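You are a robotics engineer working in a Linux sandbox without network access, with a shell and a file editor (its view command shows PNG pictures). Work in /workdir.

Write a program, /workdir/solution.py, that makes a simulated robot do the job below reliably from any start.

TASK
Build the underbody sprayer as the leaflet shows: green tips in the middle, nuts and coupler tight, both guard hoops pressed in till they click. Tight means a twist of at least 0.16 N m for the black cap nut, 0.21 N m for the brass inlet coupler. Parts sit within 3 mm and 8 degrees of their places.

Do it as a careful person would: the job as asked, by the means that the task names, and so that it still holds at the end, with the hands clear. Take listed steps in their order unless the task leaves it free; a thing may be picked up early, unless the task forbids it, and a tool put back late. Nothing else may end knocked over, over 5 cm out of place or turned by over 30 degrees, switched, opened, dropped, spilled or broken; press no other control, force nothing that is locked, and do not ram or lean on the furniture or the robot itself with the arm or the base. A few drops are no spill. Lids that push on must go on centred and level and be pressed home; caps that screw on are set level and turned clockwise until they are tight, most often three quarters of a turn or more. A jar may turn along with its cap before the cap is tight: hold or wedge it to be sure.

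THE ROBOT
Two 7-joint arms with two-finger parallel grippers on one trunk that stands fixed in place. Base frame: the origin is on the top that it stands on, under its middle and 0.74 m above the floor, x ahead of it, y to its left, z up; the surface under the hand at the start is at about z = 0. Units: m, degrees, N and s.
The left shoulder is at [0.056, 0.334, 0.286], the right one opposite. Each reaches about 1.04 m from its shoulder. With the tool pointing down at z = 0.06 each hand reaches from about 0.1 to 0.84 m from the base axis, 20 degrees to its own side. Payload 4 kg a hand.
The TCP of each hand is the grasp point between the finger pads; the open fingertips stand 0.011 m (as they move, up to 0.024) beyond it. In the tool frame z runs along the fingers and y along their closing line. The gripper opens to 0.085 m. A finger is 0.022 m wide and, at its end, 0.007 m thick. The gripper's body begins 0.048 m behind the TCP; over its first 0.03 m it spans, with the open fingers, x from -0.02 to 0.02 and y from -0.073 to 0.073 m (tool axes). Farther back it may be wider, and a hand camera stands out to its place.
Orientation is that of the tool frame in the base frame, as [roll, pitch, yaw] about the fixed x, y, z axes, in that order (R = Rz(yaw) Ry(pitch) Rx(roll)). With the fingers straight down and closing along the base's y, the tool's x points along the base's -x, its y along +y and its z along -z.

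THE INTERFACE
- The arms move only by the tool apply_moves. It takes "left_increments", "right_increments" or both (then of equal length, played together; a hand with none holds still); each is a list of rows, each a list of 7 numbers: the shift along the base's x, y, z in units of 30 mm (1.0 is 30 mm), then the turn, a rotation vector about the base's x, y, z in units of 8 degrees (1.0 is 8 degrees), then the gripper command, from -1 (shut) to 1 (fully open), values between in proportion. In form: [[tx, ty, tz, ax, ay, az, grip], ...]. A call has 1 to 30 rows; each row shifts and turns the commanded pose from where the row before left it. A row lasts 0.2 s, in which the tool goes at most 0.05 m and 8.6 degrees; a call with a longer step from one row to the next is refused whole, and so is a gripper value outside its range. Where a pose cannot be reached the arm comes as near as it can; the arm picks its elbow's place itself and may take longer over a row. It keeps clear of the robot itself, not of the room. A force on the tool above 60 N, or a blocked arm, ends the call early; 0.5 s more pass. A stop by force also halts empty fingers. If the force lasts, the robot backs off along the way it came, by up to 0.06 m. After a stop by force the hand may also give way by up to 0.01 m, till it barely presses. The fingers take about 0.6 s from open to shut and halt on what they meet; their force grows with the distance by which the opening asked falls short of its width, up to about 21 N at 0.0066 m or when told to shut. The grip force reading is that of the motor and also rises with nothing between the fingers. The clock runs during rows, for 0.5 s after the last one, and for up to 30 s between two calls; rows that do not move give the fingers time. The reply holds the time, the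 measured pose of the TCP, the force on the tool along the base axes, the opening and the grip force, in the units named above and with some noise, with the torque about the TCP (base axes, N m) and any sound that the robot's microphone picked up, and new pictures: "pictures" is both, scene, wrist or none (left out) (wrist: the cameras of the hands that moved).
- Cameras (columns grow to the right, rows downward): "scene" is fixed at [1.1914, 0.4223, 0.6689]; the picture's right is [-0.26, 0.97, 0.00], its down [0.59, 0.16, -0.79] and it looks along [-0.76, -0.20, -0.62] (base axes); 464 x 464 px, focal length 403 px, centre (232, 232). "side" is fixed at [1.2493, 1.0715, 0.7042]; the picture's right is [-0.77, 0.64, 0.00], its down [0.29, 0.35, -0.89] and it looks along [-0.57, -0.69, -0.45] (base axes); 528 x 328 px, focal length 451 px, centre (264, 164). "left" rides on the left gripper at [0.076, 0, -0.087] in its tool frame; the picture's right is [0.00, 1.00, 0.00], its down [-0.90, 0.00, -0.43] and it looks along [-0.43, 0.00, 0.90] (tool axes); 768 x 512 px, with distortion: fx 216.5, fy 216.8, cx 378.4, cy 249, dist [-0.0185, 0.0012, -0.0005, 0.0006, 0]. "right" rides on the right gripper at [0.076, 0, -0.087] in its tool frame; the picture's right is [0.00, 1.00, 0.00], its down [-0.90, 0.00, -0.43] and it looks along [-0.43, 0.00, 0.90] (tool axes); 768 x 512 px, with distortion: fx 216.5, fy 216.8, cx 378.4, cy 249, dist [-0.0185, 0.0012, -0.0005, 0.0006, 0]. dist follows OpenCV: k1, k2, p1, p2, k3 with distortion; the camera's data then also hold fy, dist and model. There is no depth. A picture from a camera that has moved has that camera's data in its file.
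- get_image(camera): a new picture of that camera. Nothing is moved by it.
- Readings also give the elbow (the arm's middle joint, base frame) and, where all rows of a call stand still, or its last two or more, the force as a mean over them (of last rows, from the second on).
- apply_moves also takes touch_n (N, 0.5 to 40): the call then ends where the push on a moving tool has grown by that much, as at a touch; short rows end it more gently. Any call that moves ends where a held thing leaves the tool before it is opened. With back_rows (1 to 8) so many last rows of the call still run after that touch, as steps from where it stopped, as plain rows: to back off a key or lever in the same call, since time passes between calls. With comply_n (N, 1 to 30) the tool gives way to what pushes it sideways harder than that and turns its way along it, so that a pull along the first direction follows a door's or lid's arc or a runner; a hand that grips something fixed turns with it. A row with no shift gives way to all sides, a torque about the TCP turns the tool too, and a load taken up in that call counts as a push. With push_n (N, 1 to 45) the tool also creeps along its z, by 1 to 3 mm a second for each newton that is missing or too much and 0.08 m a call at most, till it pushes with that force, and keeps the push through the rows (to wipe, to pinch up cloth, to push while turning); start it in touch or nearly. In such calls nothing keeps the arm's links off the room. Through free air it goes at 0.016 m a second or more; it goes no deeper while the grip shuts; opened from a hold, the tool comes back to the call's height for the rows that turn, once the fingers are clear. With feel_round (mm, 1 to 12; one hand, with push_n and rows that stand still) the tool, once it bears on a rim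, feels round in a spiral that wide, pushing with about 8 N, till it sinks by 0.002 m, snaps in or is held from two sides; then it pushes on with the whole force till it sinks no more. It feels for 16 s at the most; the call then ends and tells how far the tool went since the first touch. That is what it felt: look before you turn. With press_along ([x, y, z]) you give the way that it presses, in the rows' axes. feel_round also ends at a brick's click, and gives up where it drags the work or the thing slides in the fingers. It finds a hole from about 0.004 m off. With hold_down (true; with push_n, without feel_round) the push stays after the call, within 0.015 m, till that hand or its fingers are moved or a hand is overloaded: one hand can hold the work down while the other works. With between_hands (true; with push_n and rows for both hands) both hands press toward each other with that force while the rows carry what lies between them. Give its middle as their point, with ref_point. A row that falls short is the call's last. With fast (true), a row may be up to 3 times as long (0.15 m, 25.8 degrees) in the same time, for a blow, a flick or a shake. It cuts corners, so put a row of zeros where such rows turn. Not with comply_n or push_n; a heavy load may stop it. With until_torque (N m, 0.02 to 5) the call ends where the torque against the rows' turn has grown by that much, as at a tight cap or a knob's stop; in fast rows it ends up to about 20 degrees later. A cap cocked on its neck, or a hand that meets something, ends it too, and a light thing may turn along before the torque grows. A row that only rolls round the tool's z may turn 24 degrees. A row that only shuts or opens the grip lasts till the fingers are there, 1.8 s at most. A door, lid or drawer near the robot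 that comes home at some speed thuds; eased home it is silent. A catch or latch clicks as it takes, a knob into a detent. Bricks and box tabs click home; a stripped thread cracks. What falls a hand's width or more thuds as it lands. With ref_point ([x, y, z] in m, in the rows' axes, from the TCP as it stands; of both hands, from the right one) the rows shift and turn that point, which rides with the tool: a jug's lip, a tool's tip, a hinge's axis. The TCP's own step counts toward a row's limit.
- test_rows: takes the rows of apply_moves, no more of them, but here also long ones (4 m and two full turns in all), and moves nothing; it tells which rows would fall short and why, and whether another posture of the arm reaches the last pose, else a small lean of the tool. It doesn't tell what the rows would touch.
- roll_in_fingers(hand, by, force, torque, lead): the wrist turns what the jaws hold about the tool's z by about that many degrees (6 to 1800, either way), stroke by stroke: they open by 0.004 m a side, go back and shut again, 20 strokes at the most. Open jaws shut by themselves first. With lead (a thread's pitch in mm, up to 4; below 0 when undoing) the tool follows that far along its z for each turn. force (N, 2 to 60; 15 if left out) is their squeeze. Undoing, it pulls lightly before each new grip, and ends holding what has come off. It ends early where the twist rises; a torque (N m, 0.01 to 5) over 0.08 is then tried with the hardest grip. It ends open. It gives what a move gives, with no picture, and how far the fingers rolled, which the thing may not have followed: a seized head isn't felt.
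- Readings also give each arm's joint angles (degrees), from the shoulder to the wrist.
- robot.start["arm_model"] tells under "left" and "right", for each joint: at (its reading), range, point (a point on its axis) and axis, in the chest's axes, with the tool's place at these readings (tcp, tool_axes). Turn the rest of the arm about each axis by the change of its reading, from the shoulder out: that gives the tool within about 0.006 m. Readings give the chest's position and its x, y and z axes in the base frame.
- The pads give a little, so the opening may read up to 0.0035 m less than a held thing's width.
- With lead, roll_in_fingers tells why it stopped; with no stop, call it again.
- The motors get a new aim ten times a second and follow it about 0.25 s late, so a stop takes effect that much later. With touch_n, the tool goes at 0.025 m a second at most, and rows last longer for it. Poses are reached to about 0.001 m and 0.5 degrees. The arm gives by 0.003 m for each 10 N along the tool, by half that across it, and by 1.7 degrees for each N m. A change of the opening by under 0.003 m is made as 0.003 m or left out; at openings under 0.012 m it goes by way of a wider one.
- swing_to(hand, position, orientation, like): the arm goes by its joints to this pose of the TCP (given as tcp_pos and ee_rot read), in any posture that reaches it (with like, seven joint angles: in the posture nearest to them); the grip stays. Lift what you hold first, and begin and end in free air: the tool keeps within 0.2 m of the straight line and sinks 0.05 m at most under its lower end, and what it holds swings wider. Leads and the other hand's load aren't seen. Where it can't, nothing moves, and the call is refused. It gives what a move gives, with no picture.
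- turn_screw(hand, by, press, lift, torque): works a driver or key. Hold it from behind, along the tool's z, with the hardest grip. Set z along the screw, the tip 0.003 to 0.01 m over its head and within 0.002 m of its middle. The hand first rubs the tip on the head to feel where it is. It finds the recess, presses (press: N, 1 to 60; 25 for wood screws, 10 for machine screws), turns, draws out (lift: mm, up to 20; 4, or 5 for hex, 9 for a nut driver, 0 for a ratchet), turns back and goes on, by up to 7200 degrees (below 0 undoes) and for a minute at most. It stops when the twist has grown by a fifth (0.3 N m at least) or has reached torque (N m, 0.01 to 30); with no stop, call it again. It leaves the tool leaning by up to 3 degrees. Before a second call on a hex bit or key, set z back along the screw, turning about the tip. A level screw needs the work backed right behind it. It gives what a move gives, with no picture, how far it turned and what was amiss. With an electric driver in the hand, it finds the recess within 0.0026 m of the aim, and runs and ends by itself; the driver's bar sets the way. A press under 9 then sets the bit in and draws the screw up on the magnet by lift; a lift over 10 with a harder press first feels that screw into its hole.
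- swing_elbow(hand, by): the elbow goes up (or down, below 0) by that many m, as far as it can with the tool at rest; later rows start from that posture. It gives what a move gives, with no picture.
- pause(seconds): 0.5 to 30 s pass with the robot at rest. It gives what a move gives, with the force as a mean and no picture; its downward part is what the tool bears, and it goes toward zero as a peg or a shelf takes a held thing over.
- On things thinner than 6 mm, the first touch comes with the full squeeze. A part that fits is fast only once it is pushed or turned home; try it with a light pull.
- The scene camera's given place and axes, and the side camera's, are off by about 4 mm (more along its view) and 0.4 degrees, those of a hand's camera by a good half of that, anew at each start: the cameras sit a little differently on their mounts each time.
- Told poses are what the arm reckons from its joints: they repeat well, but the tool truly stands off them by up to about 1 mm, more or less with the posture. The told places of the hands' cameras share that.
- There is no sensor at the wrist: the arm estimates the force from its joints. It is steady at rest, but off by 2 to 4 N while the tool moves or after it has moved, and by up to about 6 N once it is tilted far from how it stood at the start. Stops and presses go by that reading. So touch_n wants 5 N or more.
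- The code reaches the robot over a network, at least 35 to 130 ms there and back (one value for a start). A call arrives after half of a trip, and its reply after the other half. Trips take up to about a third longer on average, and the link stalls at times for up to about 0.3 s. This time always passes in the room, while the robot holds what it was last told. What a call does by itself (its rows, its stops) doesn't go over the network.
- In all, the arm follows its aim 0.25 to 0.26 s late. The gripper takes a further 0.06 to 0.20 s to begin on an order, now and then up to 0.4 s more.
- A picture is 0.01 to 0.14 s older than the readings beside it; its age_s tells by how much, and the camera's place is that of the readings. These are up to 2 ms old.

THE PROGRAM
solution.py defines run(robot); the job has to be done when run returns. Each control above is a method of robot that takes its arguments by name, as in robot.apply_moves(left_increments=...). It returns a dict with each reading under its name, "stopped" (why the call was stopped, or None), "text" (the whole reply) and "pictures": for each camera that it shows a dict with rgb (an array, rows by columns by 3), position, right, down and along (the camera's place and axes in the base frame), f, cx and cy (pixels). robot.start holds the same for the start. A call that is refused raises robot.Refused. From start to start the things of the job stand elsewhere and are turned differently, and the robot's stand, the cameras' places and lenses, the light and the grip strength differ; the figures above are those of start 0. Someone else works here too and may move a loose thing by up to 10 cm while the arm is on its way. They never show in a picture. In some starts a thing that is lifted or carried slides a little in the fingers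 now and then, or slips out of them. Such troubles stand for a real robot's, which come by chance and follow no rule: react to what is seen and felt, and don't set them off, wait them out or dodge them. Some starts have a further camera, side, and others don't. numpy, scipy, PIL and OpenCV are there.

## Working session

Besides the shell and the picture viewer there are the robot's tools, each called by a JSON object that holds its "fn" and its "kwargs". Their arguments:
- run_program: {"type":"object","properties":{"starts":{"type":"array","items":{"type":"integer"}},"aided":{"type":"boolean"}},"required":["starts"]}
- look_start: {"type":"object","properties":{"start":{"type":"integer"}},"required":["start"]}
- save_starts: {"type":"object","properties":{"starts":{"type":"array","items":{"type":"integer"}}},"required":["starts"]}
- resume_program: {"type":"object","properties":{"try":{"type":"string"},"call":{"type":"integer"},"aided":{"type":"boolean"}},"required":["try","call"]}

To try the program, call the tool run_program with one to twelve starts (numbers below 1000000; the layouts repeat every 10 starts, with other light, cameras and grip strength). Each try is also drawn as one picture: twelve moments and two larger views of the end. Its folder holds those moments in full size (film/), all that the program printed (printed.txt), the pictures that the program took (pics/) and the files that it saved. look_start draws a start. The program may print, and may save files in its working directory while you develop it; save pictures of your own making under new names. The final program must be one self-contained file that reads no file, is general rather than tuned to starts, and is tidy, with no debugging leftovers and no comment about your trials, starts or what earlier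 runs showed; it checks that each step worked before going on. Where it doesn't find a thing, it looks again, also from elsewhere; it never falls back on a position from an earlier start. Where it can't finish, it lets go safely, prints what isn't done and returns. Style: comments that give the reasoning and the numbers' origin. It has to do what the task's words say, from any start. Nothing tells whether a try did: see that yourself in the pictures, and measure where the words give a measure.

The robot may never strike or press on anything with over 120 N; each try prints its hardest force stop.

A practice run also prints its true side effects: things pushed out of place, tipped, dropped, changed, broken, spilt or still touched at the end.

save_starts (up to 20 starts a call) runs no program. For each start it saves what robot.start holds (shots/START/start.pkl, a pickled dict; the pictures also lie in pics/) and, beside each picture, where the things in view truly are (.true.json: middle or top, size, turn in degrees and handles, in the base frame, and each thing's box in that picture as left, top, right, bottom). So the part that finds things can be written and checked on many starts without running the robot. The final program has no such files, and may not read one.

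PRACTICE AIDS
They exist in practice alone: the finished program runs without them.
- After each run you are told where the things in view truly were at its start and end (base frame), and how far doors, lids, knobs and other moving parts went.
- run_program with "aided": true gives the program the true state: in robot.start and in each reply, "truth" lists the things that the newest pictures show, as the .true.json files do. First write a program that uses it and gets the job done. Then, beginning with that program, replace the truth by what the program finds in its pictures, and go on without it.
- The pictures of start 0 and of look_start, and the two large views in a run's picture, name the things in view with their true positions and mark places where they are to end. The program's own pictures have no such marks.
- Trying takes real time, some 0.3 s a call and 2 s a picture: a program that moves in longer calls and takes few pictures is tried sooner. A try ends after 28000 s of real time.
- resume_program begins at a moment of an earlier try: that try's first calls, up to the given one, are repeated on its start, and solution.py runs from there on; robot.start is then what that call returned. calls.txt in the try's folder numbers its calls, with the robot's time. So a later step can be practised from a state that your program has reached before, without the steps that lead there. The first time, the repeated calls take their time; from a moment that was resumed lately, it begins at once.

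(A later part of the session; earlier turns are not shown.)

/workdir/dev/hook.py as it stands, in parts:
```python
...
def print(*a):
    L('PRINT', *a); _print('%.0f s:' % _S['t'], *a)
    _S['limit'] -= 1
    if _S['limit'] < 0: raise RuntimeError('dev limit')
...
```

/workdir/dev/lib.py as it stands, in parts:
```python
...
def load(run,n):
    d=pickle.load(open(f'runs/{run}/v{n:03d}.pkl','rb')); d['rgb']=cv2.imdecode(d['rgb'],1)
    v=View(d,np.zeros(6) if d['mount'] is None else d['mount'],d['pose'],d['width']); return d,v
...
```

{"fn": "run_program", "kwargs": {"starts": [140,141,142,143,144,145,146,147,148,149,156,153], "aided": false}}

```text
start 140: the program ran to its end; ended at 1053 s after 667 calls; force stops 0; side effects: none; picture: runs/034_start140/film.png
truly, at the start (base frame, m): spray bar middle [0.39, 0.21, 0.039], turned 179.0 degrees; blue strainer middle [0.767, 0.335, 0.016], turned 61.0 degrees; yellow spray tip middle [0.722, 0.274, 0.016], turned -90.0 degrees; blue strainer middle [0.665, 0.332, 0.016], turned 132.0 degrees; green spray tip middle [0.722, 0.222, 0.016], turned -90.0 degrees; blue strainer middle [0.776, 0.191, 0.02], turned -173.0 degrees; green spray tip middle [0.756, 0.086, 0.015], turned -4.0 degrees; blue strainer middle [0.765, 0.246, 0.02], turned 151.0 degrees; yellow spray tip middle [0.722, 0.17, 0.016], turned -90.0 degrees; red strainer middle [0.759, 0.003, 0.016], turned 93.0 degrees; black cap nut middle [0.666, 0.274, 0.017], turned -90.0 degrees; black cap nut middle [0.716, 0.338, 0.013], turned 39.0 degrees; black cap nut middle [0.651, 0.195, 0.017], turned -46.0 degrees; black cap nut middle [0.666, 0.118, 0.017], turned -90.0 degrees; brass inlet coupler middle [0.565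, 0.037, 0.016], turned -64.0 degrees; orange guard hoop middle [0.137, 0.177, 0.053], turned -175.0 degrees
truly, at the end (base frame, m): spray bar middle [0.387, 0.211, 0.039], turned 179.0 degrees; blue strainer middle [0.52, 0.22, 0.071], turned 51.0 degrees; yellow spray tip middle [0.256, 0.224, 0.091], turned -109.0 degrees; blue strainer middle [0.434, 0.222, 0.071], turned 113.0 degrees; green spray tip middle [0.433, 0.222, 0.091], turned -100.0 degrees; blue strainer middle [0.255, 0.225, 0.07], turned 64.0 degrees; green spray tip middle [0.342, 0.224, 0.091], turned -4.0 degrees; blue strainer middle [0.342, 0.223, 0.071], turned 141.0 degrees; yellow spray tip middle [0.519, 0.221, 0.091], turned -90.0 degrees; red strainer middle [0.387, 0.165, 0.07], turned 92.0 degrees; black cap nut middle [0.342, 0.224, 0.081], turned 14.0 degrees; black cap nut middle [0.256, 0.225, 0.08], turned -62.0 degrees; black cap nut middle [0.434, 0.222, 0.081], turned 16.0 degrees; black cap nut middle [0.52, 0.221, 0.081], turned -3.0 degrees; brass inlet coupler middle [0.387, 0.165, 0.091], turned -112.0 degrees; orange guard hoop middle [0.209, 0.214, 0.079], turned 179.0 degrees
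The sprayer is built.

start 141: the program ran to its end; ended at 1200 s after 726 calls; force stops 0; side effects: none; picture: runs/034_start141/film.png
truly, at the start (base frame, m): spray bar middle [0.405, 0.18, 0.039], turned -179.0 degrees; blue strainer middle [0.778, 0.274, 0.02], turned -90.0 degrees; yellow spray tip middle [0.743, 0.341, 0.011], turned 161.0 degrees; blue strainer middle [0.64, 0.23, 0.02], turned 53.0 degrees; green spray tip middle [0.734, 0.243, 0.012], turned -154.0 degrees; blue strainer middle [0.781, 0.328, 0.016], turned -93.0 degrees; green spray tip middle [0.743, 0.102, 0.015], turned 158.0 degrees; blue strainer middle [0.756, 0.181, 0.02], turned 62.0 degrees; yellow spray tip middle [0.722, 0.17, 0.016], turned -90.0 degrees; red strainer middle [0.769, -0.003, 0.016], turned -65.0 degrees; black cap nut middle [0.635, 0.343, 0.013], turned 124.0 degrees; black cap nut middle [0.652, 0.285, 0.017], turned 163.0 degrees; black cap nut middle [0.666, 0.17, 0.017], turned -90.0 degrees; black cap nut middle [0.666, 0.118, 0.017], turned -90.0 degrees; brass inlet coupler middle [0.571, 0.063, 0.016], turned 113.0 degrees; orange guard hoop middle [0.138, 0.147, 0.053], turned 171.0 degrees
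truly, at the end (base frame, m): spray bar middle [0.402, 0.186, 0.039], turned 180.0 degrees; blue strainer middle [0.271, 0.198, 0.07], turned -172.0 degrees; yellow spray tip middle [0.535, 0.198, 0.091], turned 138.0 degrees; blue strainer middle [0.535, 0.197, 0.07], turned 42.0 degrees; green spray tip middle [0.357, 0.198, 0.091], turned 60.0 degrees; blue strainer middle [0.357, 0.198, 0.07], turned -126.0 degrees; green spray tip middle [0.448, 0.198, 0.091], turned 156.0 degrees; blue strainer middle [0.449, 0.198, 0.07], turned 48.0 degrees; yellow spray tip middle [0.271, 0.198, 0.091], turned -112.0 degrees; red strainer middle [0.402, 0.14, 0.07], turned -69.0 degrees; black cap nut middle [0.534, 0.197, 0.08], turned 90.0 degrees; black cap nut middle [0.27, 0.198, 0.08], turned 117.0 degrees; black cap nut middle [0.448, 0.198, 0.08], turned -114.0 degrees; black cap nut middle [0.356, 0.198, 0.08], turned -116.0 degrees; brass inlet coupler middle [0.402, 0.14, 0.091], turned 64.0 degrees; orange guard hoop middle [0.224, 0.186, 0.079], turned -180.0 degrees
Trying again: the fingers met something beside the green tip.
The sprayer is built.

start 142: the program ran to its end; ended at 1151 s after 710 calls; force stops 0; side effects: none; picture: runs/034_start142/film.png
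truly, at the start (base frame, m): spray bar middle [0.392, 0.236, 0.039], turned 18.0 degrees; blue strainer middle [0.778, 0.274, 0.02], turned -90.0 degrees; yellow spray tip middle [0.722, 0.274, 0.016], turned -90.0 degrees; blue strainer middle [0.739, 0.342, 0.016], turned -130.0 degrees; green spray tip middle [0.722, 0.222, 0.016], turned -90.0 degrees; blue strainer middle [0.778, 0.17, 0.02], turned -90.0 degrees; green spray tip middle [0.722, 0.118, 0.016], turned -90.0 degrees; blue strainer middle [0.778, 0.118, 0.02], turned -90.0 degrees; yellow spray tip middle [0.722, 0.17, 0.016], turned -90.0 degrees; red strainer middle [0.755, 0.043, 0.02], turned -135.0 degrees; black cap nut middle [0.666, 0.274, 0.017], turned -90.0 degrees; black cap nut middle [0.666, 0.325, 0.013], turned -90.0 degrees; black cap nut middle [0.666, 0.17, 0.017], turned -90.0 degrees; black cap nut middle [0.666, 0.118, 0.017], turned -90.0 degrees; brass inlet coupler middle [0.595, 0.03, 0.016], turned -23.0 degrees; orange guard hoop middle [0.14, 0.162, 0.053], turned 177.0 degrees
truly, at the end (base frame, m): spray bar middle [0.388, 0.23, 0.039], turned 18.0 degrees; blue strainer middle [0.267, 0.176, 0.07], turned -173.0 degrees; yellow spray tip middle [0.267, 0.176, 0.091], turned -121.0 degrees; blue strainer middle [0.517, 0.259, 0.07], turned -140.0 degrees; green spray tip middle [0.435, 0.232, 0.091], turned -92.0 degrees; blue strainer middle [0.436, 0.232, 0.07], turned -88.0 degrees; green spray tip middle [0.348, 0.204, 0.091], turned -91.0 degrees; blue strainer middle [0.348, 0.204, 0.071], turned -93.0 degrees; yellow spray tip middle [0.517, 0.258, 0.091], turned -91.0 degrees; red strainer middle [0.374, 0.273, 0.07], turned -125.0 degrees; black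 cap nut middle [0.348, 0.204, 0.081], turned 19.0 degrees; black cap nut middle [0.266, 0.177, 0.08], turned -54.0 degrees; black cap nut middle [0.517, 0.259, 0.08], turned -101.0 degrees; black cap nut middle [0.436, 0.232, 0.08], turned -93.0 degrees; brass inlet coupler middle [0.374, 0.273, 0.091], turned 42.0 degrees; orange guard hoop middle [0.219, 0.174, 0.079], turned -162.0 degrees
Trying again: the fingers missed the blue strainer.
The sprayer is built.

start 143: the program ran to its end; ended at 1166 s after 730 calls; force stops 0; side effects: none; picture: runs/034_start143/film.png
truly, at the start (base frame, m): spray bar middle [0.41, 0.117, 0.039], turned -177.0 degrees; blue strainer middle [0.752, 0.263, 0.02], turned 4.0 degrees; yellow spray tip middle [0.714, 0.279, 0.015], turned -168.0 degrees; blue strainer middle [0.778, 0.216, 0.02], turned -88.0 degrees; green spray tip middle [0.722, 0.214, 0.016], turned -88.0 degrees; blue strainer middle [0.78, 0.164, 0.02], turned -88.0 degrees; green spray tip middle [0.756, 0.053, 0.015], turned 22.0 degrees; blue strainer middle [0.781, 0.112, 0.02], turned -88.0 degrees; yellow spray tip middle [0.724, 0.162, 0.016], turned -88.0 degrees; red strainer middle [0.778, 0.326, 0.016], turned 24.0 degrees; black cap nut middle [0.664, 0.264, 0.017], turned -88.0 degrees; black cap nut middle [0.666, 0.212, 0.017], turned -88.0 degrees; black cap nut middle [0.668, 0.16, 0.017], turned -88.0 degrees; black cap nut middle [0.669, 0.108, 0.017], turned -88.0 degrees; brass inlet coupler middle [0.684, 0.005, 0.017], turned -97.0 degrees; orange guard hoop middle [0.144, 0.173, 0.053], turned -167.0 degrees
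truly, at the end (base frame, m): spray bar middle [0.412, 0.11, 0.039], turned -176.0 degrees; blue strainer middle [0.543, 0.13, 0.07], turned -6.0 degrees; yellow spray tip middle [0.28, 0.114, 0.091], turned 106.0 degrees; blue strainer middle [0.457, 0.125, 0.07], turned -108.0 degrees; green spray tip middle [0.458, 0.125, 0.091], turned -110.0 degrees; blue strainer middle [0.366, 0.119, 0.07], turned -107.0 degrees; green spray tip middle [0.365, 0.119, 0.091], turned -2.0 degrees; blue strainer middle [0.28, 0.114, 0.07], turned -138.0 degrees; yellow spray tip middle [0.543, 0.13, 0.091], turned -98.0 degrees; red strainer middle [0.415, 0.065, 0.07], turned -36.0 degrees; black cap nut middle [0.279, 0.114, 0.08], turned -104.0 degrees; black cap nut middle [0.457, 0.125, 0.08], turned -117.0 degrees; black cap nut middle [0.365, 0.12, 0.08], turned -121.0 degrees; black cap nut middle [0.543, 0.131, 0.08], turned -95.0 degrees; brass inlet coupler middle [0.415, 0.065, 0.091], turned 27.0 degrees; orange guard hoop middle [0.234, 0.1, 0.079], turned -176.0 degrees
The sprayer is built.

start 144: the program ran to its end; ended at 1150 s after 699 calls; force stops 0; side effects: none; picture: runs/034_start144/film.png
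truly, at the start (base frame, m): spray bar middle [0.408, 0.186, 0.039], turned -9.0 degrees; blue strainer middle [0.787, 0.338, 0.016], turned -14.0 degrees; yellow spray tip middle [0.747, 0.317, 0.011], turned 8.0 degrees; blue strainer middle [0.75, 0.256, 0.02], turned -116.0 degrees; green spray tip middle [0.722, 0.222, 0.016], turned -90.0 degrees; blue strainer middle [0.769, 0.134, 0.02], turned -27.0 degrees; green spray tip middle [0.722, 0.118, 0.016], turned -90.0 degrees; blue strainer middle [0.635, 0.321, 0.016], turned -28.0 degrees; yellow spray tip middle [0.722, 0.17, 0.016], turned -90.0 degrees; red strainer middle [0.788, 0.006, 0.016], turned 8.0 degrees; black cap nut middle [0.666, 0.274, 0.017], turned -90.0 degrees; black cap nut middle [0.666, 0.222, 0.017], turned -90.0 degrees; black cap nut middle [0.666, 0.17, 0.017], turned -90.0 degrees; black cap nut middle [0.666, 0.118, 0.017], turned -90.0 degrees; brass inlet coupler middle [0.665, -0.078, 0.016], turned -24.0 degrees; orange guard hoop middle [0.154, 0.162, 0.053], turned 173.0 degrees
truly, at the end (base frame, m): spray bar middle [0.407, 0.195, 0.039], turned -10.0 degrees; blue strainer middle [0.361, 0.191, 0.07], turned -46.0 degrees; yellow spray tip middle [0.276, 0.206, 0.091], turned -47.0 degrees; blue strainer middle [0.451, 0.175, 0.07], turned -128.0 degrees; green spray tip middle [0.451, 0.175, 0.091], turned -104.0 degrees; blue strainer middle [0.276, 0.207, 0.07], turned -92.0 degrees; green spray tip middle [0.361, 0.191, 0.091], turned -103.0 degrees; blue strainer middle [0.535, 0.16, 0.071], turned -48.0 degrees; yellow spray tip middle [0.535, 0.16, 0.091], turned -103.0 degrees; red strainer middle [0.416, 0.24, 0.07], turned -17.0 degrees; black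 cap nut middle [0.275, 0.207, 0.08], turned -151.0 degrees; black cap nut middle [0.45, 0.175, 0.08], turned -111.0 degrees; black cap nut middle [0.36, 0.192, 0.08], turned -116.0 degrees; black cap nut middle [0.535, 0.159, 0.081], turned -46.0 degrees; brass inlet coupler middle [0.416, 0.24, 0.091], turned -102.0 degrees; orange guard hoop middle [0.232, 0.227, 0.079], turned 170.0 degrees
The sprayer is built.

start 145: the program ran to its end; ended at 1112 s after 691 calls; force stops 0; side effects: none; picture: runs/034_start145/film.png
truly, at the start (base frame, m): spray bar middle [0.401, 0.284, 0.039], turned 9.0 degrees; blue strainer middle [0.684, 0.216, 0.02], turned 35.0 degrees; yellow spray tip middle [0.722, 0.274, 0.016], turned -90.0 degrees; blue strainer middle [0.728, 0.321, 0.016], turned -60.0 degrees; green spray tip middle [0.754, 0.215, 0.015], turned -86.0 degrees; blue strainer middle [0.77, 0.155, 0.02], turned 90.0 degrees; green spray tip middle [0.722, 0.118, 0.016], turned -90.0 degrees; blue strainer middle [0.778, 0.118, 0.02], turned -90.0 degrees; yellow spray tip middle [0.722, 0.17, 0.016], turned -90.0 degrees; red strainer middle [0.778, 0.066, 0.02], turned -90.0 degrees; black cap nut middle [0.666, 0.274, 0.017], turned -90.0 degrees; black cap nut middle [0.674, 0.339, 0.013], turned 132.0 degrees; black cap nut middle [0.666, 0.17, 0.017], turned -90.0 degrees; black cap nut middle [0.666, 0.118, 0.017], turned -90.0 degrees; brass inlet coupler middle [0.693, -0.069, 0.016], turned -95.0 degrees; orange guard hoop middle [0.139, 0.176, 0.053], turned 174.0 degrees
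truly, at the end (base frame, m): spray bar middle [0.405, 0.282, 0.039], turned 8.0 degrees; blue strainer middle [0.537, 0.289, 0.07], turned 33.0 degrees; yellow spray tip middle [0.277, 0.251, 0.091], turned -99.0 degrees; blue strainer middle [0.452, 0.277, 0.071], turned -70.0 degrees; green spray tip middle [0.36, 0.263, 0.091], turned -109.0 degrees; blue strainer middle [0.36, 0.263, 0.07], turned 90.0 degrees; green spray tip middle [0.452, 0.277, 0.091], turned -81.0 degrees; blue strainer middle [0.277, 0.251, 0.07], turned 178.0 degrees; yellow spray tip middle [0.537, 0.289, 0.091], turned -92.0 degrees; red strainer middle [0.398, 0.327, 0.07], turned -96.0 degrees; black cap nut middle [0.276, 0.251, 0.08], turned -73.0 degrees; black cap nut middle [0.361, 0.264, 0.08], turned 106.0 degrees; black cap nut middle [0.452, 0.277, 0.081], turned -1.0 degrees; black cap nut middle [0.537, 0.29, 0.08], turned -93.0 degrees; brass inlet coupler middle [0.398, 0.328, 0.091], turned 77.0 degrees; orange guard hoop middle [0.229, 0.256, 0.079], turned -172.0 degrees
The sprayer is built.

start 146: the program ran to its end; ended at 1105 s after 673 calls; force stops 0; side effects: none; picture: runs/034_start146/film.png
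truly, at the start (base frame, m): spray bar middle [0.416, 0.072, 0.039], turned 176.0 degrees; blue strainer middle [0.707, 0.33, 0.016], turned 89.0 degrees; yellow spray tip middle [0.646, 0.341, 0.011], turned 131.0 degrees; blue strainer middle [0.778, 0.222, 0.02], turned -90.0 degrees; green spray tip middle [0.739, 0.242, 0.012], turned 155.0 degrees; blue strainer middle [0.778, 0.17, 0.02], turned -90.0 degrees; green spray tip middle [0.722, 0.119, 0.016], turned -90.0 degrees; blue strainer middle [0.762, 0.132, 0.02], turned -152.0 degrees; yellow spray tip middle [0.722, 0.17, 0.016], turned -90.0 degrees; red strainer middle [0.776, 0.091, 0.02], turned 32.0 degrees; black cap nut middle [0.666, 0.274, 0.017], turned -90.0 degrees; black cap nut middle [0.666, 0.222, 0.017], turned -90.0 degrees; black cap nut middle [0.666, 0.17, 0.017], turned -90.0 degrees; black cap nut middle [0.666, 0.118, 0.017], turned -90.0 degrees; brass inlet coupler middle [0.707, 0.091, 0.02], turned 123.0 degrees; orange guard hoop middle [0.153, 0.158, 0.053], turned -171.0 degrees
truly, at the end (base frame, m): spray bar middle [0.422, 0.076, 0.039], turned 176.0 degrees; blue strainer middle [0.555, 0.08, 0.07], turned 58.0 degrees; yellow spray tip middle [0.555, 0.08, 0.091], turned 101.0 degrees; blue strainer middle [0.469, 0.085, 0.071], turned -109.0 degrees; green spray tip middle [0.378, 0.091, 0.091], turned 130.0 degrees; blue strainer middle [0.377, 0.091, 0.071], turned -118.0 degrees; green spray tip middle [0.469, 0.085, 0.091], turned -40.0 degrees; blue strainer middle [0.291, 0.098, 0.071], turned 177.0 degrees; yellow spray tip middle [0.292, 0.097, 0.091], turned -130.0 degrees; red strainer middle [0.419, 0.031, 0.07], turned 11.0 degrees; black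 cap nut middle [0.291, 0.097, 0.081], turned -60.0 degrees; black cap nut middle [0.469, 0.085, 0.081], turned -29.0 degrees; black cap nut middle [0.377, 0.092, 0.081], turned -33.0 degrees; black cap nut middle [0.555, 0.079, 0.08], turned -113.0 degrees; brass inlet coupler middle [0.419, 0.03, 0.091], turned -116.0 degrees; orange guard hoop middle [0.245, 0.089, 0.079], turned 177.0 degrees
The sprayer is built.

start 147: the program ran to its end; ended at 1145 s after 746 calls; force stops 0; side effects: none; picture: runs/034_start147/film.png
truly, at the start (base frame, m): spray bar middle [0.295, 0.188, 0.039], turned -174.0 degrees; blue strainer middle [0.678, 0.274, 0.02], turned -90.0 degrees; yellow spray tip middle [0.622, 0.274, 0.016], turned -90.0 degrees; blue strainer middle [0.662, 0.332, 0.016], turned 1.0 degrees; green spray tip middle [0.641, 0.225, 0.015], turned 109.0 degrees; blue strainer middle [0.553, 0.336, 0.016], turned 114.0 degrees; green spray tip middle [0.628, 0.098, 0.015], turned 108.0 degrees; blue strainer middle [0.613, 0.333, 0.016], turned 76.0 degrees; yellow spray tip middle [0.622, 0.17, 0.016], turned -90.0 degrees; red strainer middle [0.678, 0.066, 0.02], turned -90.0 degrees; black cap nut middle [0.576, 0.282, 0.017], turned -57.0 degrees; black cap nut middle [0.566, 0.222, 0.017], turned -90.0 degrees; black cap nut middle [0.566, 0.17, 0.017], turned -90.0 degrees; black cap nut middle [0.566, 0.118, 0.017], turned -90.0 degrees; brass inlet coupler middle [0.48, 0.062, 0.016], turned -20.0 degrees; orange guard hoop middle [0.043, 0.191, 0.053], turned -172.0 degrees
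truly, at the end (base frame, m): spray bar middle [0.303, 0.188, 0.039], turned -176.0 degrees; blue strainer middle [0.171, 0.191, 0.07], turned -143.0 degrees; yellow spray tip middle [0.171, 0.191, 0.091], turned -144.0 degrees; blue strainer middle [0.256, 0.197, 0.071], turned -42.0 degrees; green spray tip middle [0.347, 0.203, 0.091], turned 87.0 degrees; blue strainer middle [0.433, 0.21, 0.071], turned 94.0 degrees; green spray tip middle [0.256, 0.196, 0.091], turned 86.0 degrees; blue strainer middle [0.348, 0.203, 0.071], turned 44.0 degrees; yellow spray tip middle [0.433, 0.209, 0.091], turned -91.0 degrees; red strainer middle [0.306, 0.143, 0.07], turned -113.0 degrees; black cap nut middle [0.17, 0.191, 0.08], turned -105.0 degrees; black cap nut middle [0.433, 0.21, 0.081], turned -21.0 degrees; black cap nut middle [0.348, 0.204, 0.081], turned -22.0 degrees; black cap nut middle [0.256, 0.197, 0.081], turned -46.0 degrees; brass inlet coupler middle [0.306, 0.142, 0.091], turned -128.0 degrees; orange guard hoop middle [0.125, 0.176, 0.079], turned -176.0 degrees
Trying again: the fingers missed the black nut.
The sprayer is built.

start 148: the program ran to its end; ended at 1217 s after 735 calls; force stops 0; side effects: none; picture: runs/034_start148/film.png
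truly, at the start (base frame, m): spray bar middle [0.405, 0.258, 0.039], turned -17.0 degrees; blue strainer middle [0.761, 0.297, 0.02], turned 65.0 degrees; yellow spray tip middle [0.722, 0.274, 0.016], turned -90.0 degrees; blue strainer middle [0.653, 0.32, 0.016], turned 69.0 degrees; green spray tip middle [0.713, 0.186, 0.012], turned 120.0 degrees; blue strainer middle [0.785, 0.0, 0.016], turned -60.0 degrees; green spray tip middle [0.746, 0.111, 0.015], turned -84.0 degrees; blue strainer middle [0.778, 0.118, 0.02], turned -90.0 degrees; yellow spray tip middle [0.707, 0.163, 0.015], turned 143.0 degrees; red strainer middle [0.758, 0.218, 0.02], turned 171.0 degrees; black cap nut middle [0.785, 0.342, 0.013], turned 6.0 degrees; black cap nut middle [0.666, 0.222, 0.017], turned -90.0 degrees; black cap nut middle [0.666, 0.17, 0.017], turned -90.0 degrees; black cap nut middle [0.666, 0.118, 0.017], turned -90.0 degrees; brass inlet coupler middle [0.653, 0.0, 0.016], turned 8.0 degrees; orange guard hoop middle [0.136, 0.134, 0.053], turned 170.0 degrees
truly, at the end (base frame, m): spray bar middle [0.41, 0.261, 0.039], turned -17.0 degrees; blue strainer middle [0.45, 0.236, 0.071], turned 61.0 degrees; yellow spray tip middle [0.532, 0.212, 0.091], turned -99.0 degrees; blue strainer middle [0.532, 0.211, 0.071], turned 49.0 degrees; green spray tip middle [0.363, 0.263, 0.091], turned 157.0 degrees; blue strainer middle [0.28, 0.287, 0.07], turned -142.0 degrees; green spray tip middle [0.45, 0.236, 0.091], turned -74.0 degrees; blue strainer middle [0.362, 0.263, 0.07], turned -82.0 degrees; yellow spray tip middle [0.28, 0.288, 0.091], turned 66.0 degrees; red strainer middle [0.423, 0.305, 0.07], turned 170.0 degrees; black cap nut middle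 [0.28, 0.288, 0.08], turned -5.0 degrees; black cap nut middle [0.45, 0.236, 0.081], turned -42.0 degrees; black cap nut middle [0.362, 0.263, 0.08], turned -110.0 degrees; black cap nut middle [0.532, 0.211, 0.081], turned -18.0 degrees; brass inlet coupler middle [0.423, 0.305, 0.091], turned 46.0 degrees; orange guard hoop middle [0.239, 0.312, 0.079], turned -16.0 degrees
Trying again: the black nut does not get tight.
The sprayer is built.

start 149: the program ran to its end; ended at 1213 s after 750 calls; force stops 0; side effects: none; picture: runs/034_start149/film.png
truly, at the start (base frame, m): spray bar middle [0.404, 0.198, 0.039], turned 172.0 degrees; blue strainer middle [0.75, 0.328, 0.016], turned 102.0 degrees; yellow spray tip middle [0.722, 0.274, 0.016], turned -90.0 degrees; blue strainer middle [0.756, 0.24, 0.02], turned 12.0 degrees; green spray tip middle [0.722, 0.222, 0.016], turned -90.0 degrees; blue strainer middle [0.77, 0.005, 0.009], turned 166.0 degrees; green spray tip middle [0.742, 0.089, 0.015], turned 19.0 degrees; blue strainer middle [0.778, 0.118, 0.02], turned -90.0 degrees; yellow spray tip middle [0.722, 0.17, 0.016], turned -90.0 degrees; red strainer middle [0.655, 0.342, 0.016], turned 137.0 degrees; black cap nut middle [0.705, 0.328, 0.013], turned -89.0 degrees; black cap nut middle [0.666, 0.222, 0.017], turned -90.0 degrees; black cap nut middle [0.666, 0.17, 0.017], turned -90.0 degrees; black cap nut middle [0.666, 0.118, 0.017], turned -90.0 degrees; brass inlet coupler middle [0.541, 0.059, 0.016], turned 167.0 degrees; orange guard hoop middle [0.152, 0.185, 0.053], turned 174.0 degrees
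truly, at the end (base frame, m): spray bar middle [0.41, 0.194, 0.039], turned 172.0 degrees; blue strainer middle [0.367, 0.212, 0.07], turned -124.0 degrees; yellow spray tip middle [0.282, 0.224, 0.091], turned -109.0 degrees; blue strainer middle [0.542, 0.188, 0.071], turned 1.0 degrees; green spray tip middle [0.458, 0.199, 0.091], turned -101.0 degrees; blue strainer middle [0.281, 0.224, 0.07], turned 86.0 degrees; green spray tip middle [0.367, 0.212, 0.091], turned 19.0 degrees; blue strainer middle [0.458, 0.199, 0.07], turned -92.0 degrees; yellow spray tip middle [0.542, 0.187, 0.091], turned -100.0 degrees; red strainer middle [0.404, 0.15, 0.07], turned 106.0 degrees; black cap nut middle [0.281, 0.225, 0.08], turned -69.0 degrees; black cap nut middle [0.543, 0.188, 0.081], turned -20.0 degrees; black cap nut middle [0.457, 0.2, 0.08], turned -111.0 degrees; black cap nut middle [0.366, 0.213, 0.08], turned -117.0 degrees; brass inlet coupler middle [0.404, 0.149, 0.091], turned 41.0 degrees; orange guard hoop middle [0.234, 0.219, 0.079], turned 172.0 degrees
Trying again: the fingers missed the blue strainer.
The sprayer is built.

start 156: the program ran to its end; ended at 1019 s after 621 calls; force stops 0; side effects: none; picture: runs/034_start156/film.png
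truly, at the start (base frame, m): spray bar middle [0.416, 0.072, 0.039], turned 176.0 degrees; blue strainer middle [0.707, 0.33, 0.016], turned 89.0 degrees; yellow spray tip middle [0.646, 0.341, 0.011], turned 131.0 degrees; blue strainer middle [0.778, 0.222, 0.02], turned -90.0 degrees; green spray tip middle [0.739, 0.242, 0.012], turned 155.0 degrees; blue strainer middle [0.778, 0.17, 0.02], turned -90.0 degrees; green spray tip middle [0.722, 0.119, 0.016], turned -90.0 degrees; blue strainer middle [0.762, 0.132, 0.02], turned -152.0 degrees; yellow spray tip middle [0.722, 0.17, 0.016], turned -90.0 degrees; red strainer middle [0.776, 0.091, 0.02], turned 32.0 degrees; black cap nut middle [0.666, 0.274, 0.017], turned -90.0 degrees; black cap nut middle [0.666, 0.222, 0.017], turned -90.0 degrees; black cap nut middle [0.666, 0.17, 0.017], turned -90.0 degrees; black cap nut middle [0.666, 0.118, 0.017], turned -90.0 degrees; brass inlet coupler middle [0.707, 0.091, 0.02], turned 123.0 degrees; orange guard hoop middle [0.153, 0.158, 0.053], turned -171.0 degrees
truly, at the end (base frame, m): spray bar middle [0.416, 0.072, 0.039], turned 176.0 degrees; blue strainer middle [0.548, 0.075, 0.071], turned 59.0 degrees; yellow spray tip middle [0.548, 0.075, 0.091], turned 101.0 degrees; blue strainer middle [0.463, 0.08, 0.071], turned -109.0 degrees; green spray tip middle [0.477, 0.096, 0.01], turned 55.0 degrees; blue strainer middle [0.371, 0.087, 0.071], turned -119.0 degrees; green spray tip middle [0.463, 0.081, 0.091], turned -39.0 degrees; blue strainer middle [0.285, 0.093, 0.071], turned 177.0 degrees; yellow spray tip middle [0.285, 0.093, 0.091], turned -130.0 degrees; red strainer middle [0.413, 0.025, 0.071], turned 12.0 degrees; black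 cap nut middle [0.665, 0.273, 0.017], turned -90.0 degrees; black cap nut middle [0.665, 0.221, 0.017], turned -90.0 degrees; black cap nut middle [0.665, 0.169, 0.017], turned -90.0 degrees; black cap nut middle [0.665, 0.117, 0.017], turned -90.0 degrees; brass inlet coupler middle [0.706, 0.089, 0.02], turned 121.0 degrees; orange guard hoop middle [0.153, 0.158, 0.053], turned -171.0 degrees
Trying again: the green tip is not where it was.
Trying again: no green tip is found within reach.
Trying again: no green tip is found within reach.
Trying again: no green tip is found within reach.
Trying again: no green tip is found within reach.
Trying again: no green tip is found within reach.
Trying again: no green tip is found within reach.
Trying again: no green tip is found within reach.
Trying again: no green tip is found within reach.
Trying again: no green tip is found within reach.
Trying again: no green tip is found within reach.
Trying again: no green tip is found within reach.
Trying again: no green tip is found within reach.
Trying again: no green tip is found within reach.
Trying again: no green tip is found within reach.
Trying again: no green tip is found within reach.
Trying again: no green tip is found within reach.
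Not done: one green tip is not fitted.
Not done: one black nut is not fitted.
Not done: one black nut is not fitted.
Not done: one black nut is not fitted.
Not done: one black nut is not fitted.
Not done: one brass coupler is not fitted.
Not done: one orange hoop is not fitted.
Not done: one orange hoop is not fitted.

start 153: the program ran to its end; ended at 1142 s after 704 calls; force stops 0; side effects: none; picture: runs/034_start153/film.png
truly, at the start (base frame, m): spray bar middle [0.41, 0.117, 0.039], turned -177.0 degrees; blue strainer middle [0.752, 0.263, 0.02], turned 4.0 degrees; yellow spray tip middle [0.714, 0.279, 0.015], turned -168.0 degrees; blue strainer middle [0.778, 0.216, 0.02], turned -88.0 degrees; green spray tip middle [0.722, 0.214, 0.016], turned -88.0 degrees; blue strainer middle [0.78, 0.164, 0.02], turned -88.0 degrees; green spray tip middle [0.756, 0.053, 0.015], turned 22.0 degrees; blue strainer middle [0.781, 0.112, 0.02], turned -88.0 degrees; yellow spray tip middle [0.724, 0.162, 0.016], turned -88.0 degrees; red strainer middle [0.778, 0.326, 0.016], turned 24.0 degrees; black cap nut middle [0.664, 0.264, 0.017], turned -88.0 degrees; black cap nut middle [0.666, 0.212, 0.017], turned -88.0 degrees; black cap nut middle [0.668, 0.16, 0.017], turned -88.0 degrees; black cap nut middle [0.669, 0.108, 0.017], turned -88.0 degrees; brass inlet coupler middle [0.684, 0.005, 0.017], turned -97.0 degrees; orange guard hoop middle [0.144, 0.173, 0.053], turned -167.0 degrees
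truly, at the end (base frame, m): spray bar middle [0.409, 0.119, 0.039], turned -177.0 degrees; blue strainer middle [0.54, 0.138, 0.071], turned -7.0 degrees; yellow spray tip middle [0.277, 0.124, 0.091], turned 80.0 degrees; blue strainer middle [0.454, 0.133, 0.071], turned -108.0 degrees; green spray tip middle [0.454, 0.134, 0.091], turned -108.0 degrees; blue strainer middle [0.363, 0.128, 0.07], turned -109.0 degrees; green spray tip middle [0.363, 0.129, 0.091], turned 0.0 degrees; blue strainer middle [0.277, 0.124, 0.071], turned -140.0 degrees; yellow spray tip middle [0.54, 0.137, 0.091], turned -99.0 degrees; red strainer middle [0.411, 0.073, 0.07], turned -19.0 degrees; black cap nut middle [0.277, 0.124, 0.081], turned 1.0 degrees; black cap nut middle [0.54, 0.137, 0.081], turned -17.0 degrees; black cap nut middle [0.362, 0.128, 0.08], turned -120.0 degrees; black cap nut middle [0.454, 0.133, 0.081], turned -52.0 degrees; brass inlet coupler middle [0.411, 0.073, 0.091], turned 32.0 degrees; orange guard hoop middle [0.231, 0.11, 0.079], turned -177.0 degrees
Trying again: the yellow tip is not where it was.
The sprayer is built.
```

```bash
cd /workdir; cp solution.py /tmp/sol_034.py; rm -rf /tmp/src_034; cp -r src /tmp/src_034; cat dev/ends.py; python3 dev/ends.py 034; ls runs/034_start156 runs/034_start156/pics | head -30; wc -l runs/034_start156/calls.txt
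```

```text
import cv2,glob,numpy as np,sys
ims=[]
for r in sorted(glob.glob(f'runs/{sys.argv[1]}_start*')):
    im=cv2.imread(sorted(glob.glob(r+'/film/*.png'))[-1]); 
    im=cv2.resize(im[100:380,110:430],None,fx=1.5,fy=1.5,interpolation=cv2.INTER_CUBIC); cv2.putText(im,r[5:],(5,20),0,.7,(0,0,255),2); ims.append(im)
while len(ims)%4: ims.append(ims[0]*0)
cv2.imwrite('v/ends.png',np.vstack([np.hstack(ims[i:i+4]) for i in range(0,len(ims),4)]))
runs/034_start156:
calls.txt
film
film.png
pics
printed.txt
solution.py

runs/034_start156/pics:
000_left.json
000_left.png
000_right.json
000_right.png
000_scene.json
000_scene.png
000_side.json
000_side.png
006_left.json
006_left.png
008_left.json
008_left.png
011_left.json
011_left.png
013_left.json
013_left.png
016_left.json
016_left.png
019_left.json
019_left.png
021_left.json
621 runs/034_start156/calls.txt
```

View /workdir/runs/034_start156/film.png

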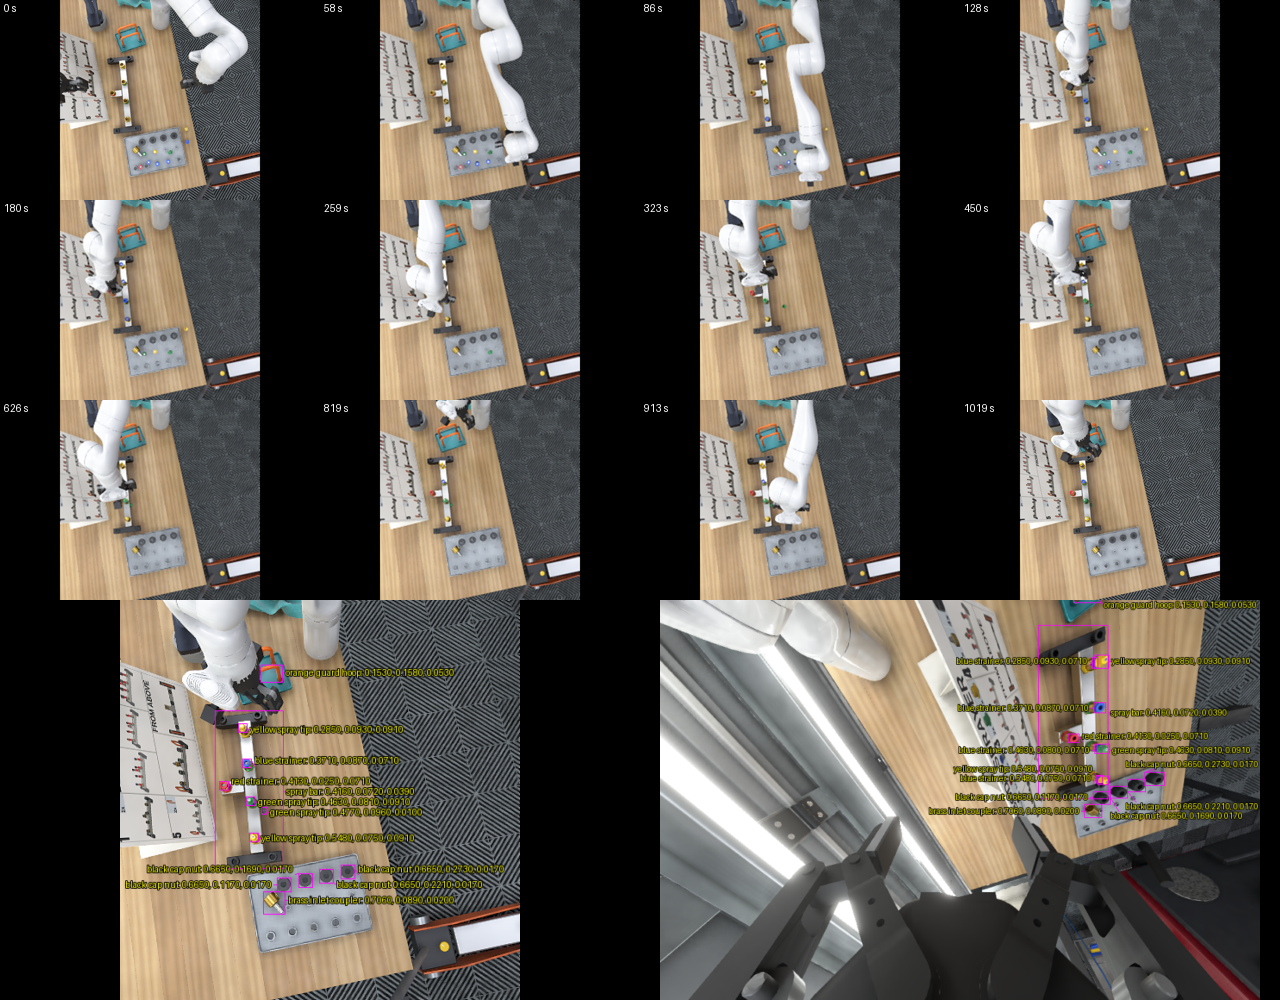

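View /workdir/v/ends.png

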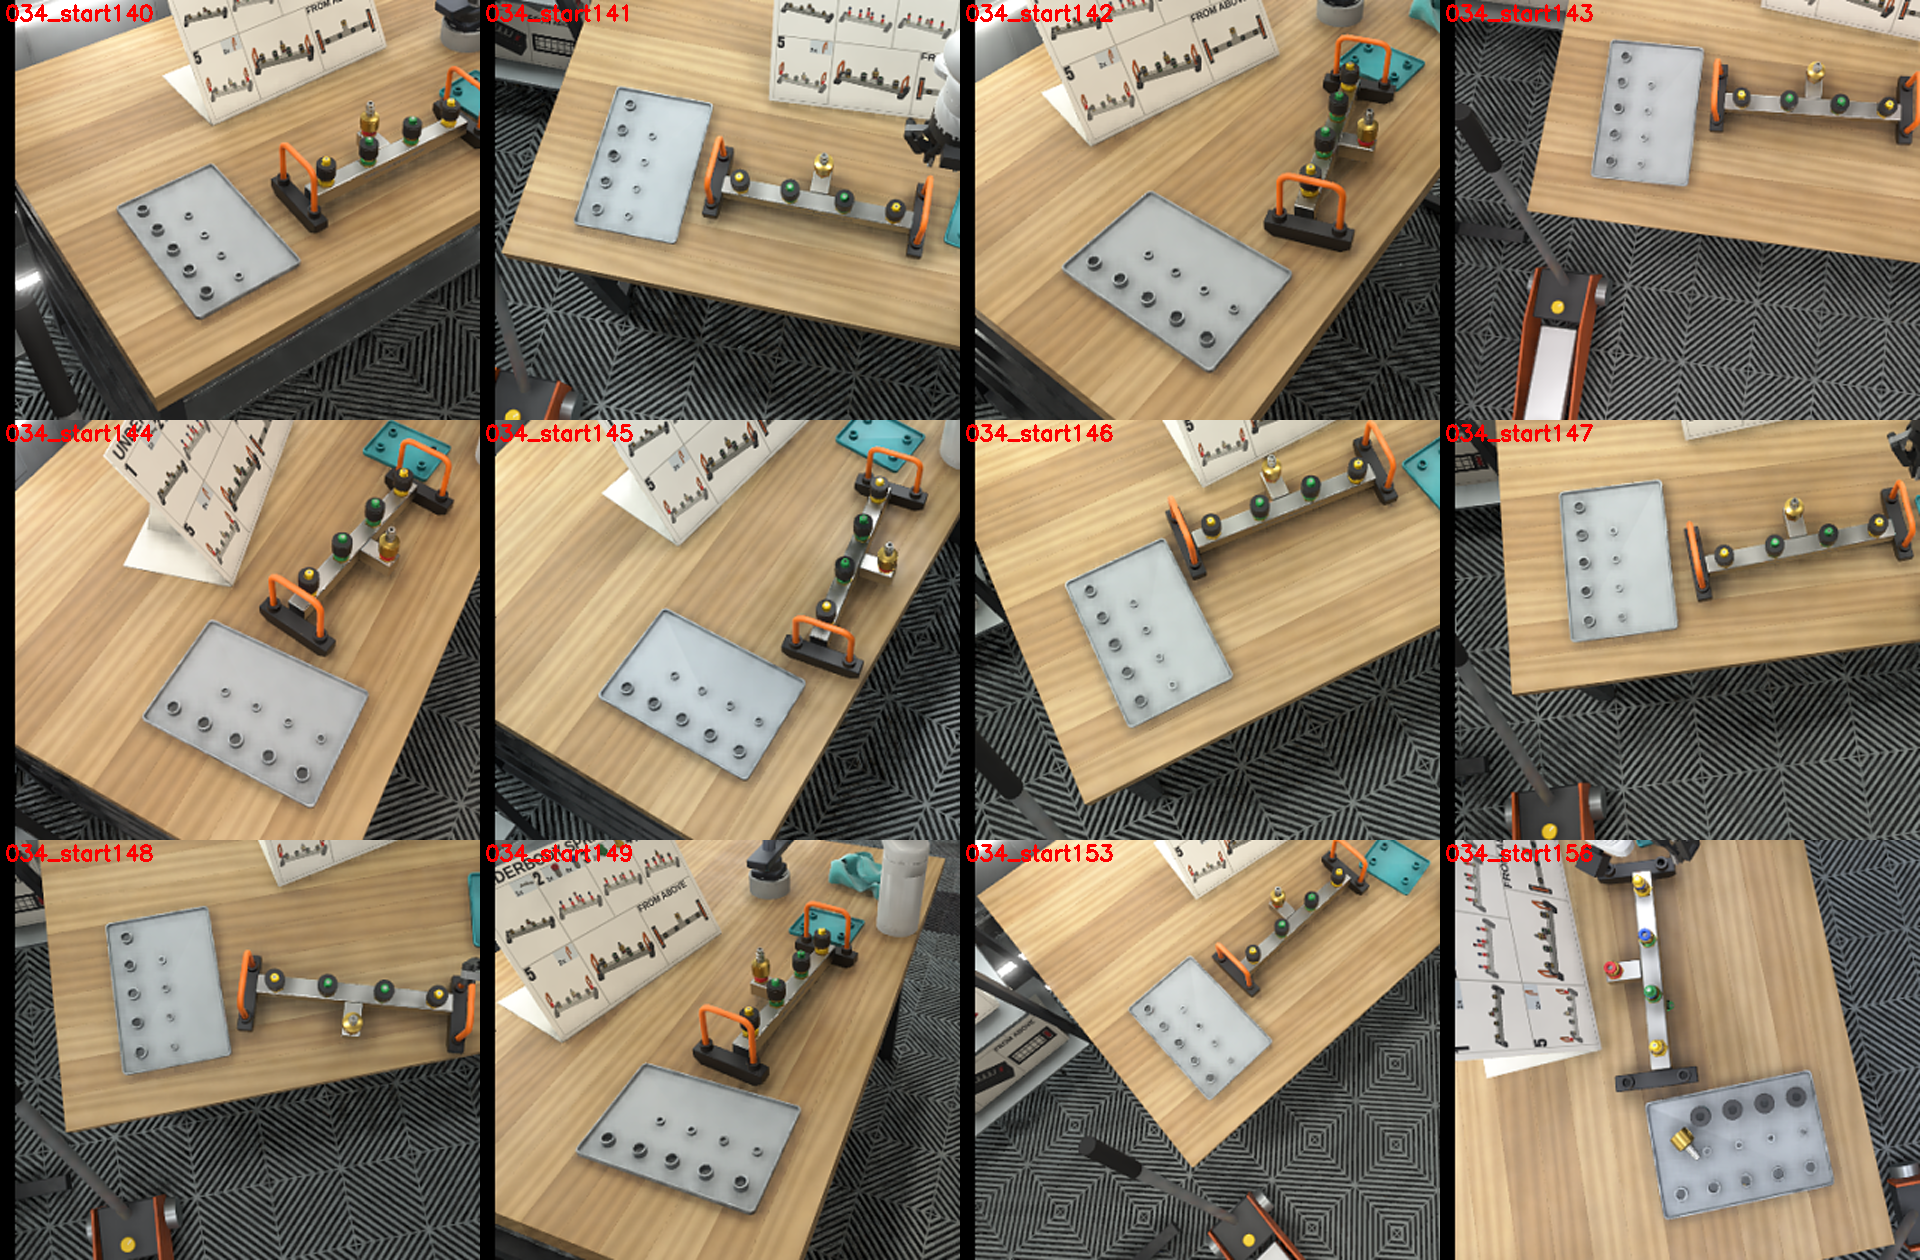

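```bash
cd /workdir; awk 'NR>=195 && NR<=262' runs/034_start156/calls.txt | cut -c1-170; ls runs/034_start156/pics | grep png | tr '\n' ' ' | cut -c1-1500
```

```text
195 346.3 s apply_moves
196 346.4 s get_image
197 348.0 s apply_moves
198 348.1 s get_image
199 353.9 s apply_moves
200 354.0 s get_image
201 356.1 s apply_moves
202 358.0 s apply_moves
203 358.1 s get_image
204 362.7 s apply_moves
205 362.8 s get_image
206 365.4 s apply_moves
207 365.6 s get_image
208 368.2 s apply_moves
209 368.3 s get_image
210 370.0 s apply_moves
211 370.1 s get_image
212 371.9 s apply_moves
213 372.0 s get_image
214 379.6 s apply_moves
215 379.7 s get_image
216 381.6 s apply_moves
217 381.6 s get_image
218 383.5 s apply_moves
219 383.6 s get_image
220 385.2 s apply_moves
221 385.3 s get_image
222 387.1 s apply_moves
223 387.2 s get_image
224 388.9 s apply_moves
225 389.0 s get_image
226 395.2 s apply_moves
227 395.4 s get_image
228 397.4 s apply_moves
229 399.2 s apply_moves
230 399.3 s get_image
231 403.9 s apply_moves
232 404.1 s get_image
233 406.7 s apply_moves
234 406.8 s get_image
235 409.4 s apply_moves
236 409.5 s get_image
237 411.1 s apply_moves
238 411.2 s get_image
239 412.9 s apply_moves
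240 413.0 s get_image
241 421.7 s apply_moves
242 421.8 s get_image
243 423.6 s apply_moves
244 423.7 s get_image
245 425.6 s apply_moves
246 425.6 s get_image
247 427.4 s apply_moves
248 427.5 s get_image
249 429.4 s apply_moves
250 429.4 s get_image
251 431.3 s apply_moves
252 431.4 s get_image
253 438.2 s apply_moves
254 438.3 s get_image
255 440.3 s apply_moves
256 442.1 s apply_moves
257 442.2 s get_image
258 446.9 s apply_moves
259 446.9 s get_image
260 449.6 s apply_moves
261 449.7 s get_image
262 452.4 s apply_moves
000_left.png 000_right.png 000_scene.png 000_side.png 006_left.png 008_left.png 011_left.png 013_left.png 016_left.png 019_left.png 021_left.png 023_left.png 026_left.png 028_left.png 036_left.png 044_left.png 047_left.png 049_left.png 057_left.png 065_left.png 068_left.png 070_left.png 078_left.png 086_left.png 089_left.png 091_left.png 098_left.png 107_left.png 109_left.png 111_left.png 118_left.png 126_left.png 129_left.png 131_left.png 138_left.png 145_left.png 148_left.png 150_left.png 157_left.png 164_left.png 167_left.png 169_left.png 175_left.png 183_left.png 185_left.png 188_left.png 204_left.png 207_left.png 209_left.png 212_left.png 214_left.png 216_left.png 218_left.png 220_left.png 223_left.png 225_left.png 227_left.png 229_left.png 231_left.png 233_left.png 236_left.png 239_left.png 241_left.png 243_left.png 245_left.png 247_left.png 249_left.png 251_left.png 254_left.png 256_left.png 258_left.png 260_left.png 262_left.png 265_left.png 268_left.png 270_left.png 272_left.png 274_left.png 276_left.png 278_left.png 280_left.png 283_left.png 285_left.png 287_left.png 289_left.png 291_left.png 294_left.png 296_left.png 299_left.png 301_left.png 303_left.png 305_left.png 307_left.png 309_left.png 311_left.png 313_left.png 315_left.png 318_left.png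 320_left.png 323_left.png 325_left.png 327_left.png 329_left.png 331_left.png 333_left.png 336_left.png 338_left.png 340_left.png 342_left.png 344_left.png 346_left.png 348_left.png 351_left.png 353_left.png 356_left.png 358
```

```bash
cd /workdir; awk 'NR>=140 && NR<=196' runs/034_start156/calls.txt | cut -c1-100 | paste - - - ; cat > /tmp/tr.py <<'E'
import cv2,json,numpy as np,glob
R='runs/034_start156/pics/'
ims=[]
for n in (164,167,169,175,183,185,188,204,207,209,212,214):
    im=cv2.imread(f'{R}{n}_left.png'); j=json.load(open(f'{R}{n}_left.json'))
    im=cv2.resize(im[20:420,100:660],None,fx=0.85,fy=0.85); cv2.putText(im,str(n),(5,20),0,.7,(0,0,255),2); ims.append(im)
print(j.keys())
cv2.imwrite('v/t156.png',np.vstack([np.hstack(ims[i:i+4]) for i in range(0,len(ims),4)]))
E
python3 /tmp/tr.py; ls runs/034_start156/film
```

```text
140 245.7 s get_image	141 247.2 s apply_moves	142 247.3 s get_image
143 249.2 s apply_moves	144 252.0 s apply_moves	145 253.0 s apply_moves
146 255.2 s apply_moves	147 257.9 s apply_moves	148 258.0 s get_image
149 259.2 s apply_moves	150 260.6 s apply_moves	151 263.2 s apply_moves
152 264.2 s apply_moves	153 265.8 s apply_moves	154 267.1 s apply_moves
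155 267.2 s get_image	156 271.1 s apply_moves	157 271.2 s get_image
158 274.7 s apply_moves	159 274.8 s get_image	160 278.3 s apply_moves
161 281.1 s apply_moves	162 282.3 s apply_moves	163 284.5 s apply_moves
164 291.2 s apply_moves	165 292.0 s apply_moves	166 294.2 s apply_moves
167 297.0 s apply_moves	168 298.2 s apply_moves	169 299.8 s apply_moves
170 302.4 s apply_moves	171 306.9 s swing_to	172 311.3 s apply_moves
173 311.4 s get_image	174 313.5 s apply_moves	175 315.7 s apply_moves
176 315.8 s get_image	177 320.4 s apply_moves	178 320.5 s get_image
179 323.1 s apply_moves	180 323.2 s get_image	181 325.9 s apply_moves
182 326.0 s get_image	183 327.8 s apply_moves	184 327.9 s get_image
185 329.5 s apply_moves	186 329.6 s get_image	187 338.7 s apply_moves
188 338.8 s get_image	189 340.5 s apply_moves	190 340.6 s get_image
191 342.5 s apply_moves	192 342.6 s get_image	193 344.4 s apply_moves
194 344.5 s get_image	195 346.3 s apply_moves	196 346.4 s get_image
dict_keys(['position', 'right', 'down', 'along', 'f', 'cx', 'cy', 'fy', 'dist', 'model', 'age_s'])
00_0s.png
01_58s.png
02_86s.png
03_128s.png
04_180s.png
05_259s.png
06_323s.png
07_450s.png
08_626s.png
09_819s.png
10_913s.png
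11_1019s.png
```

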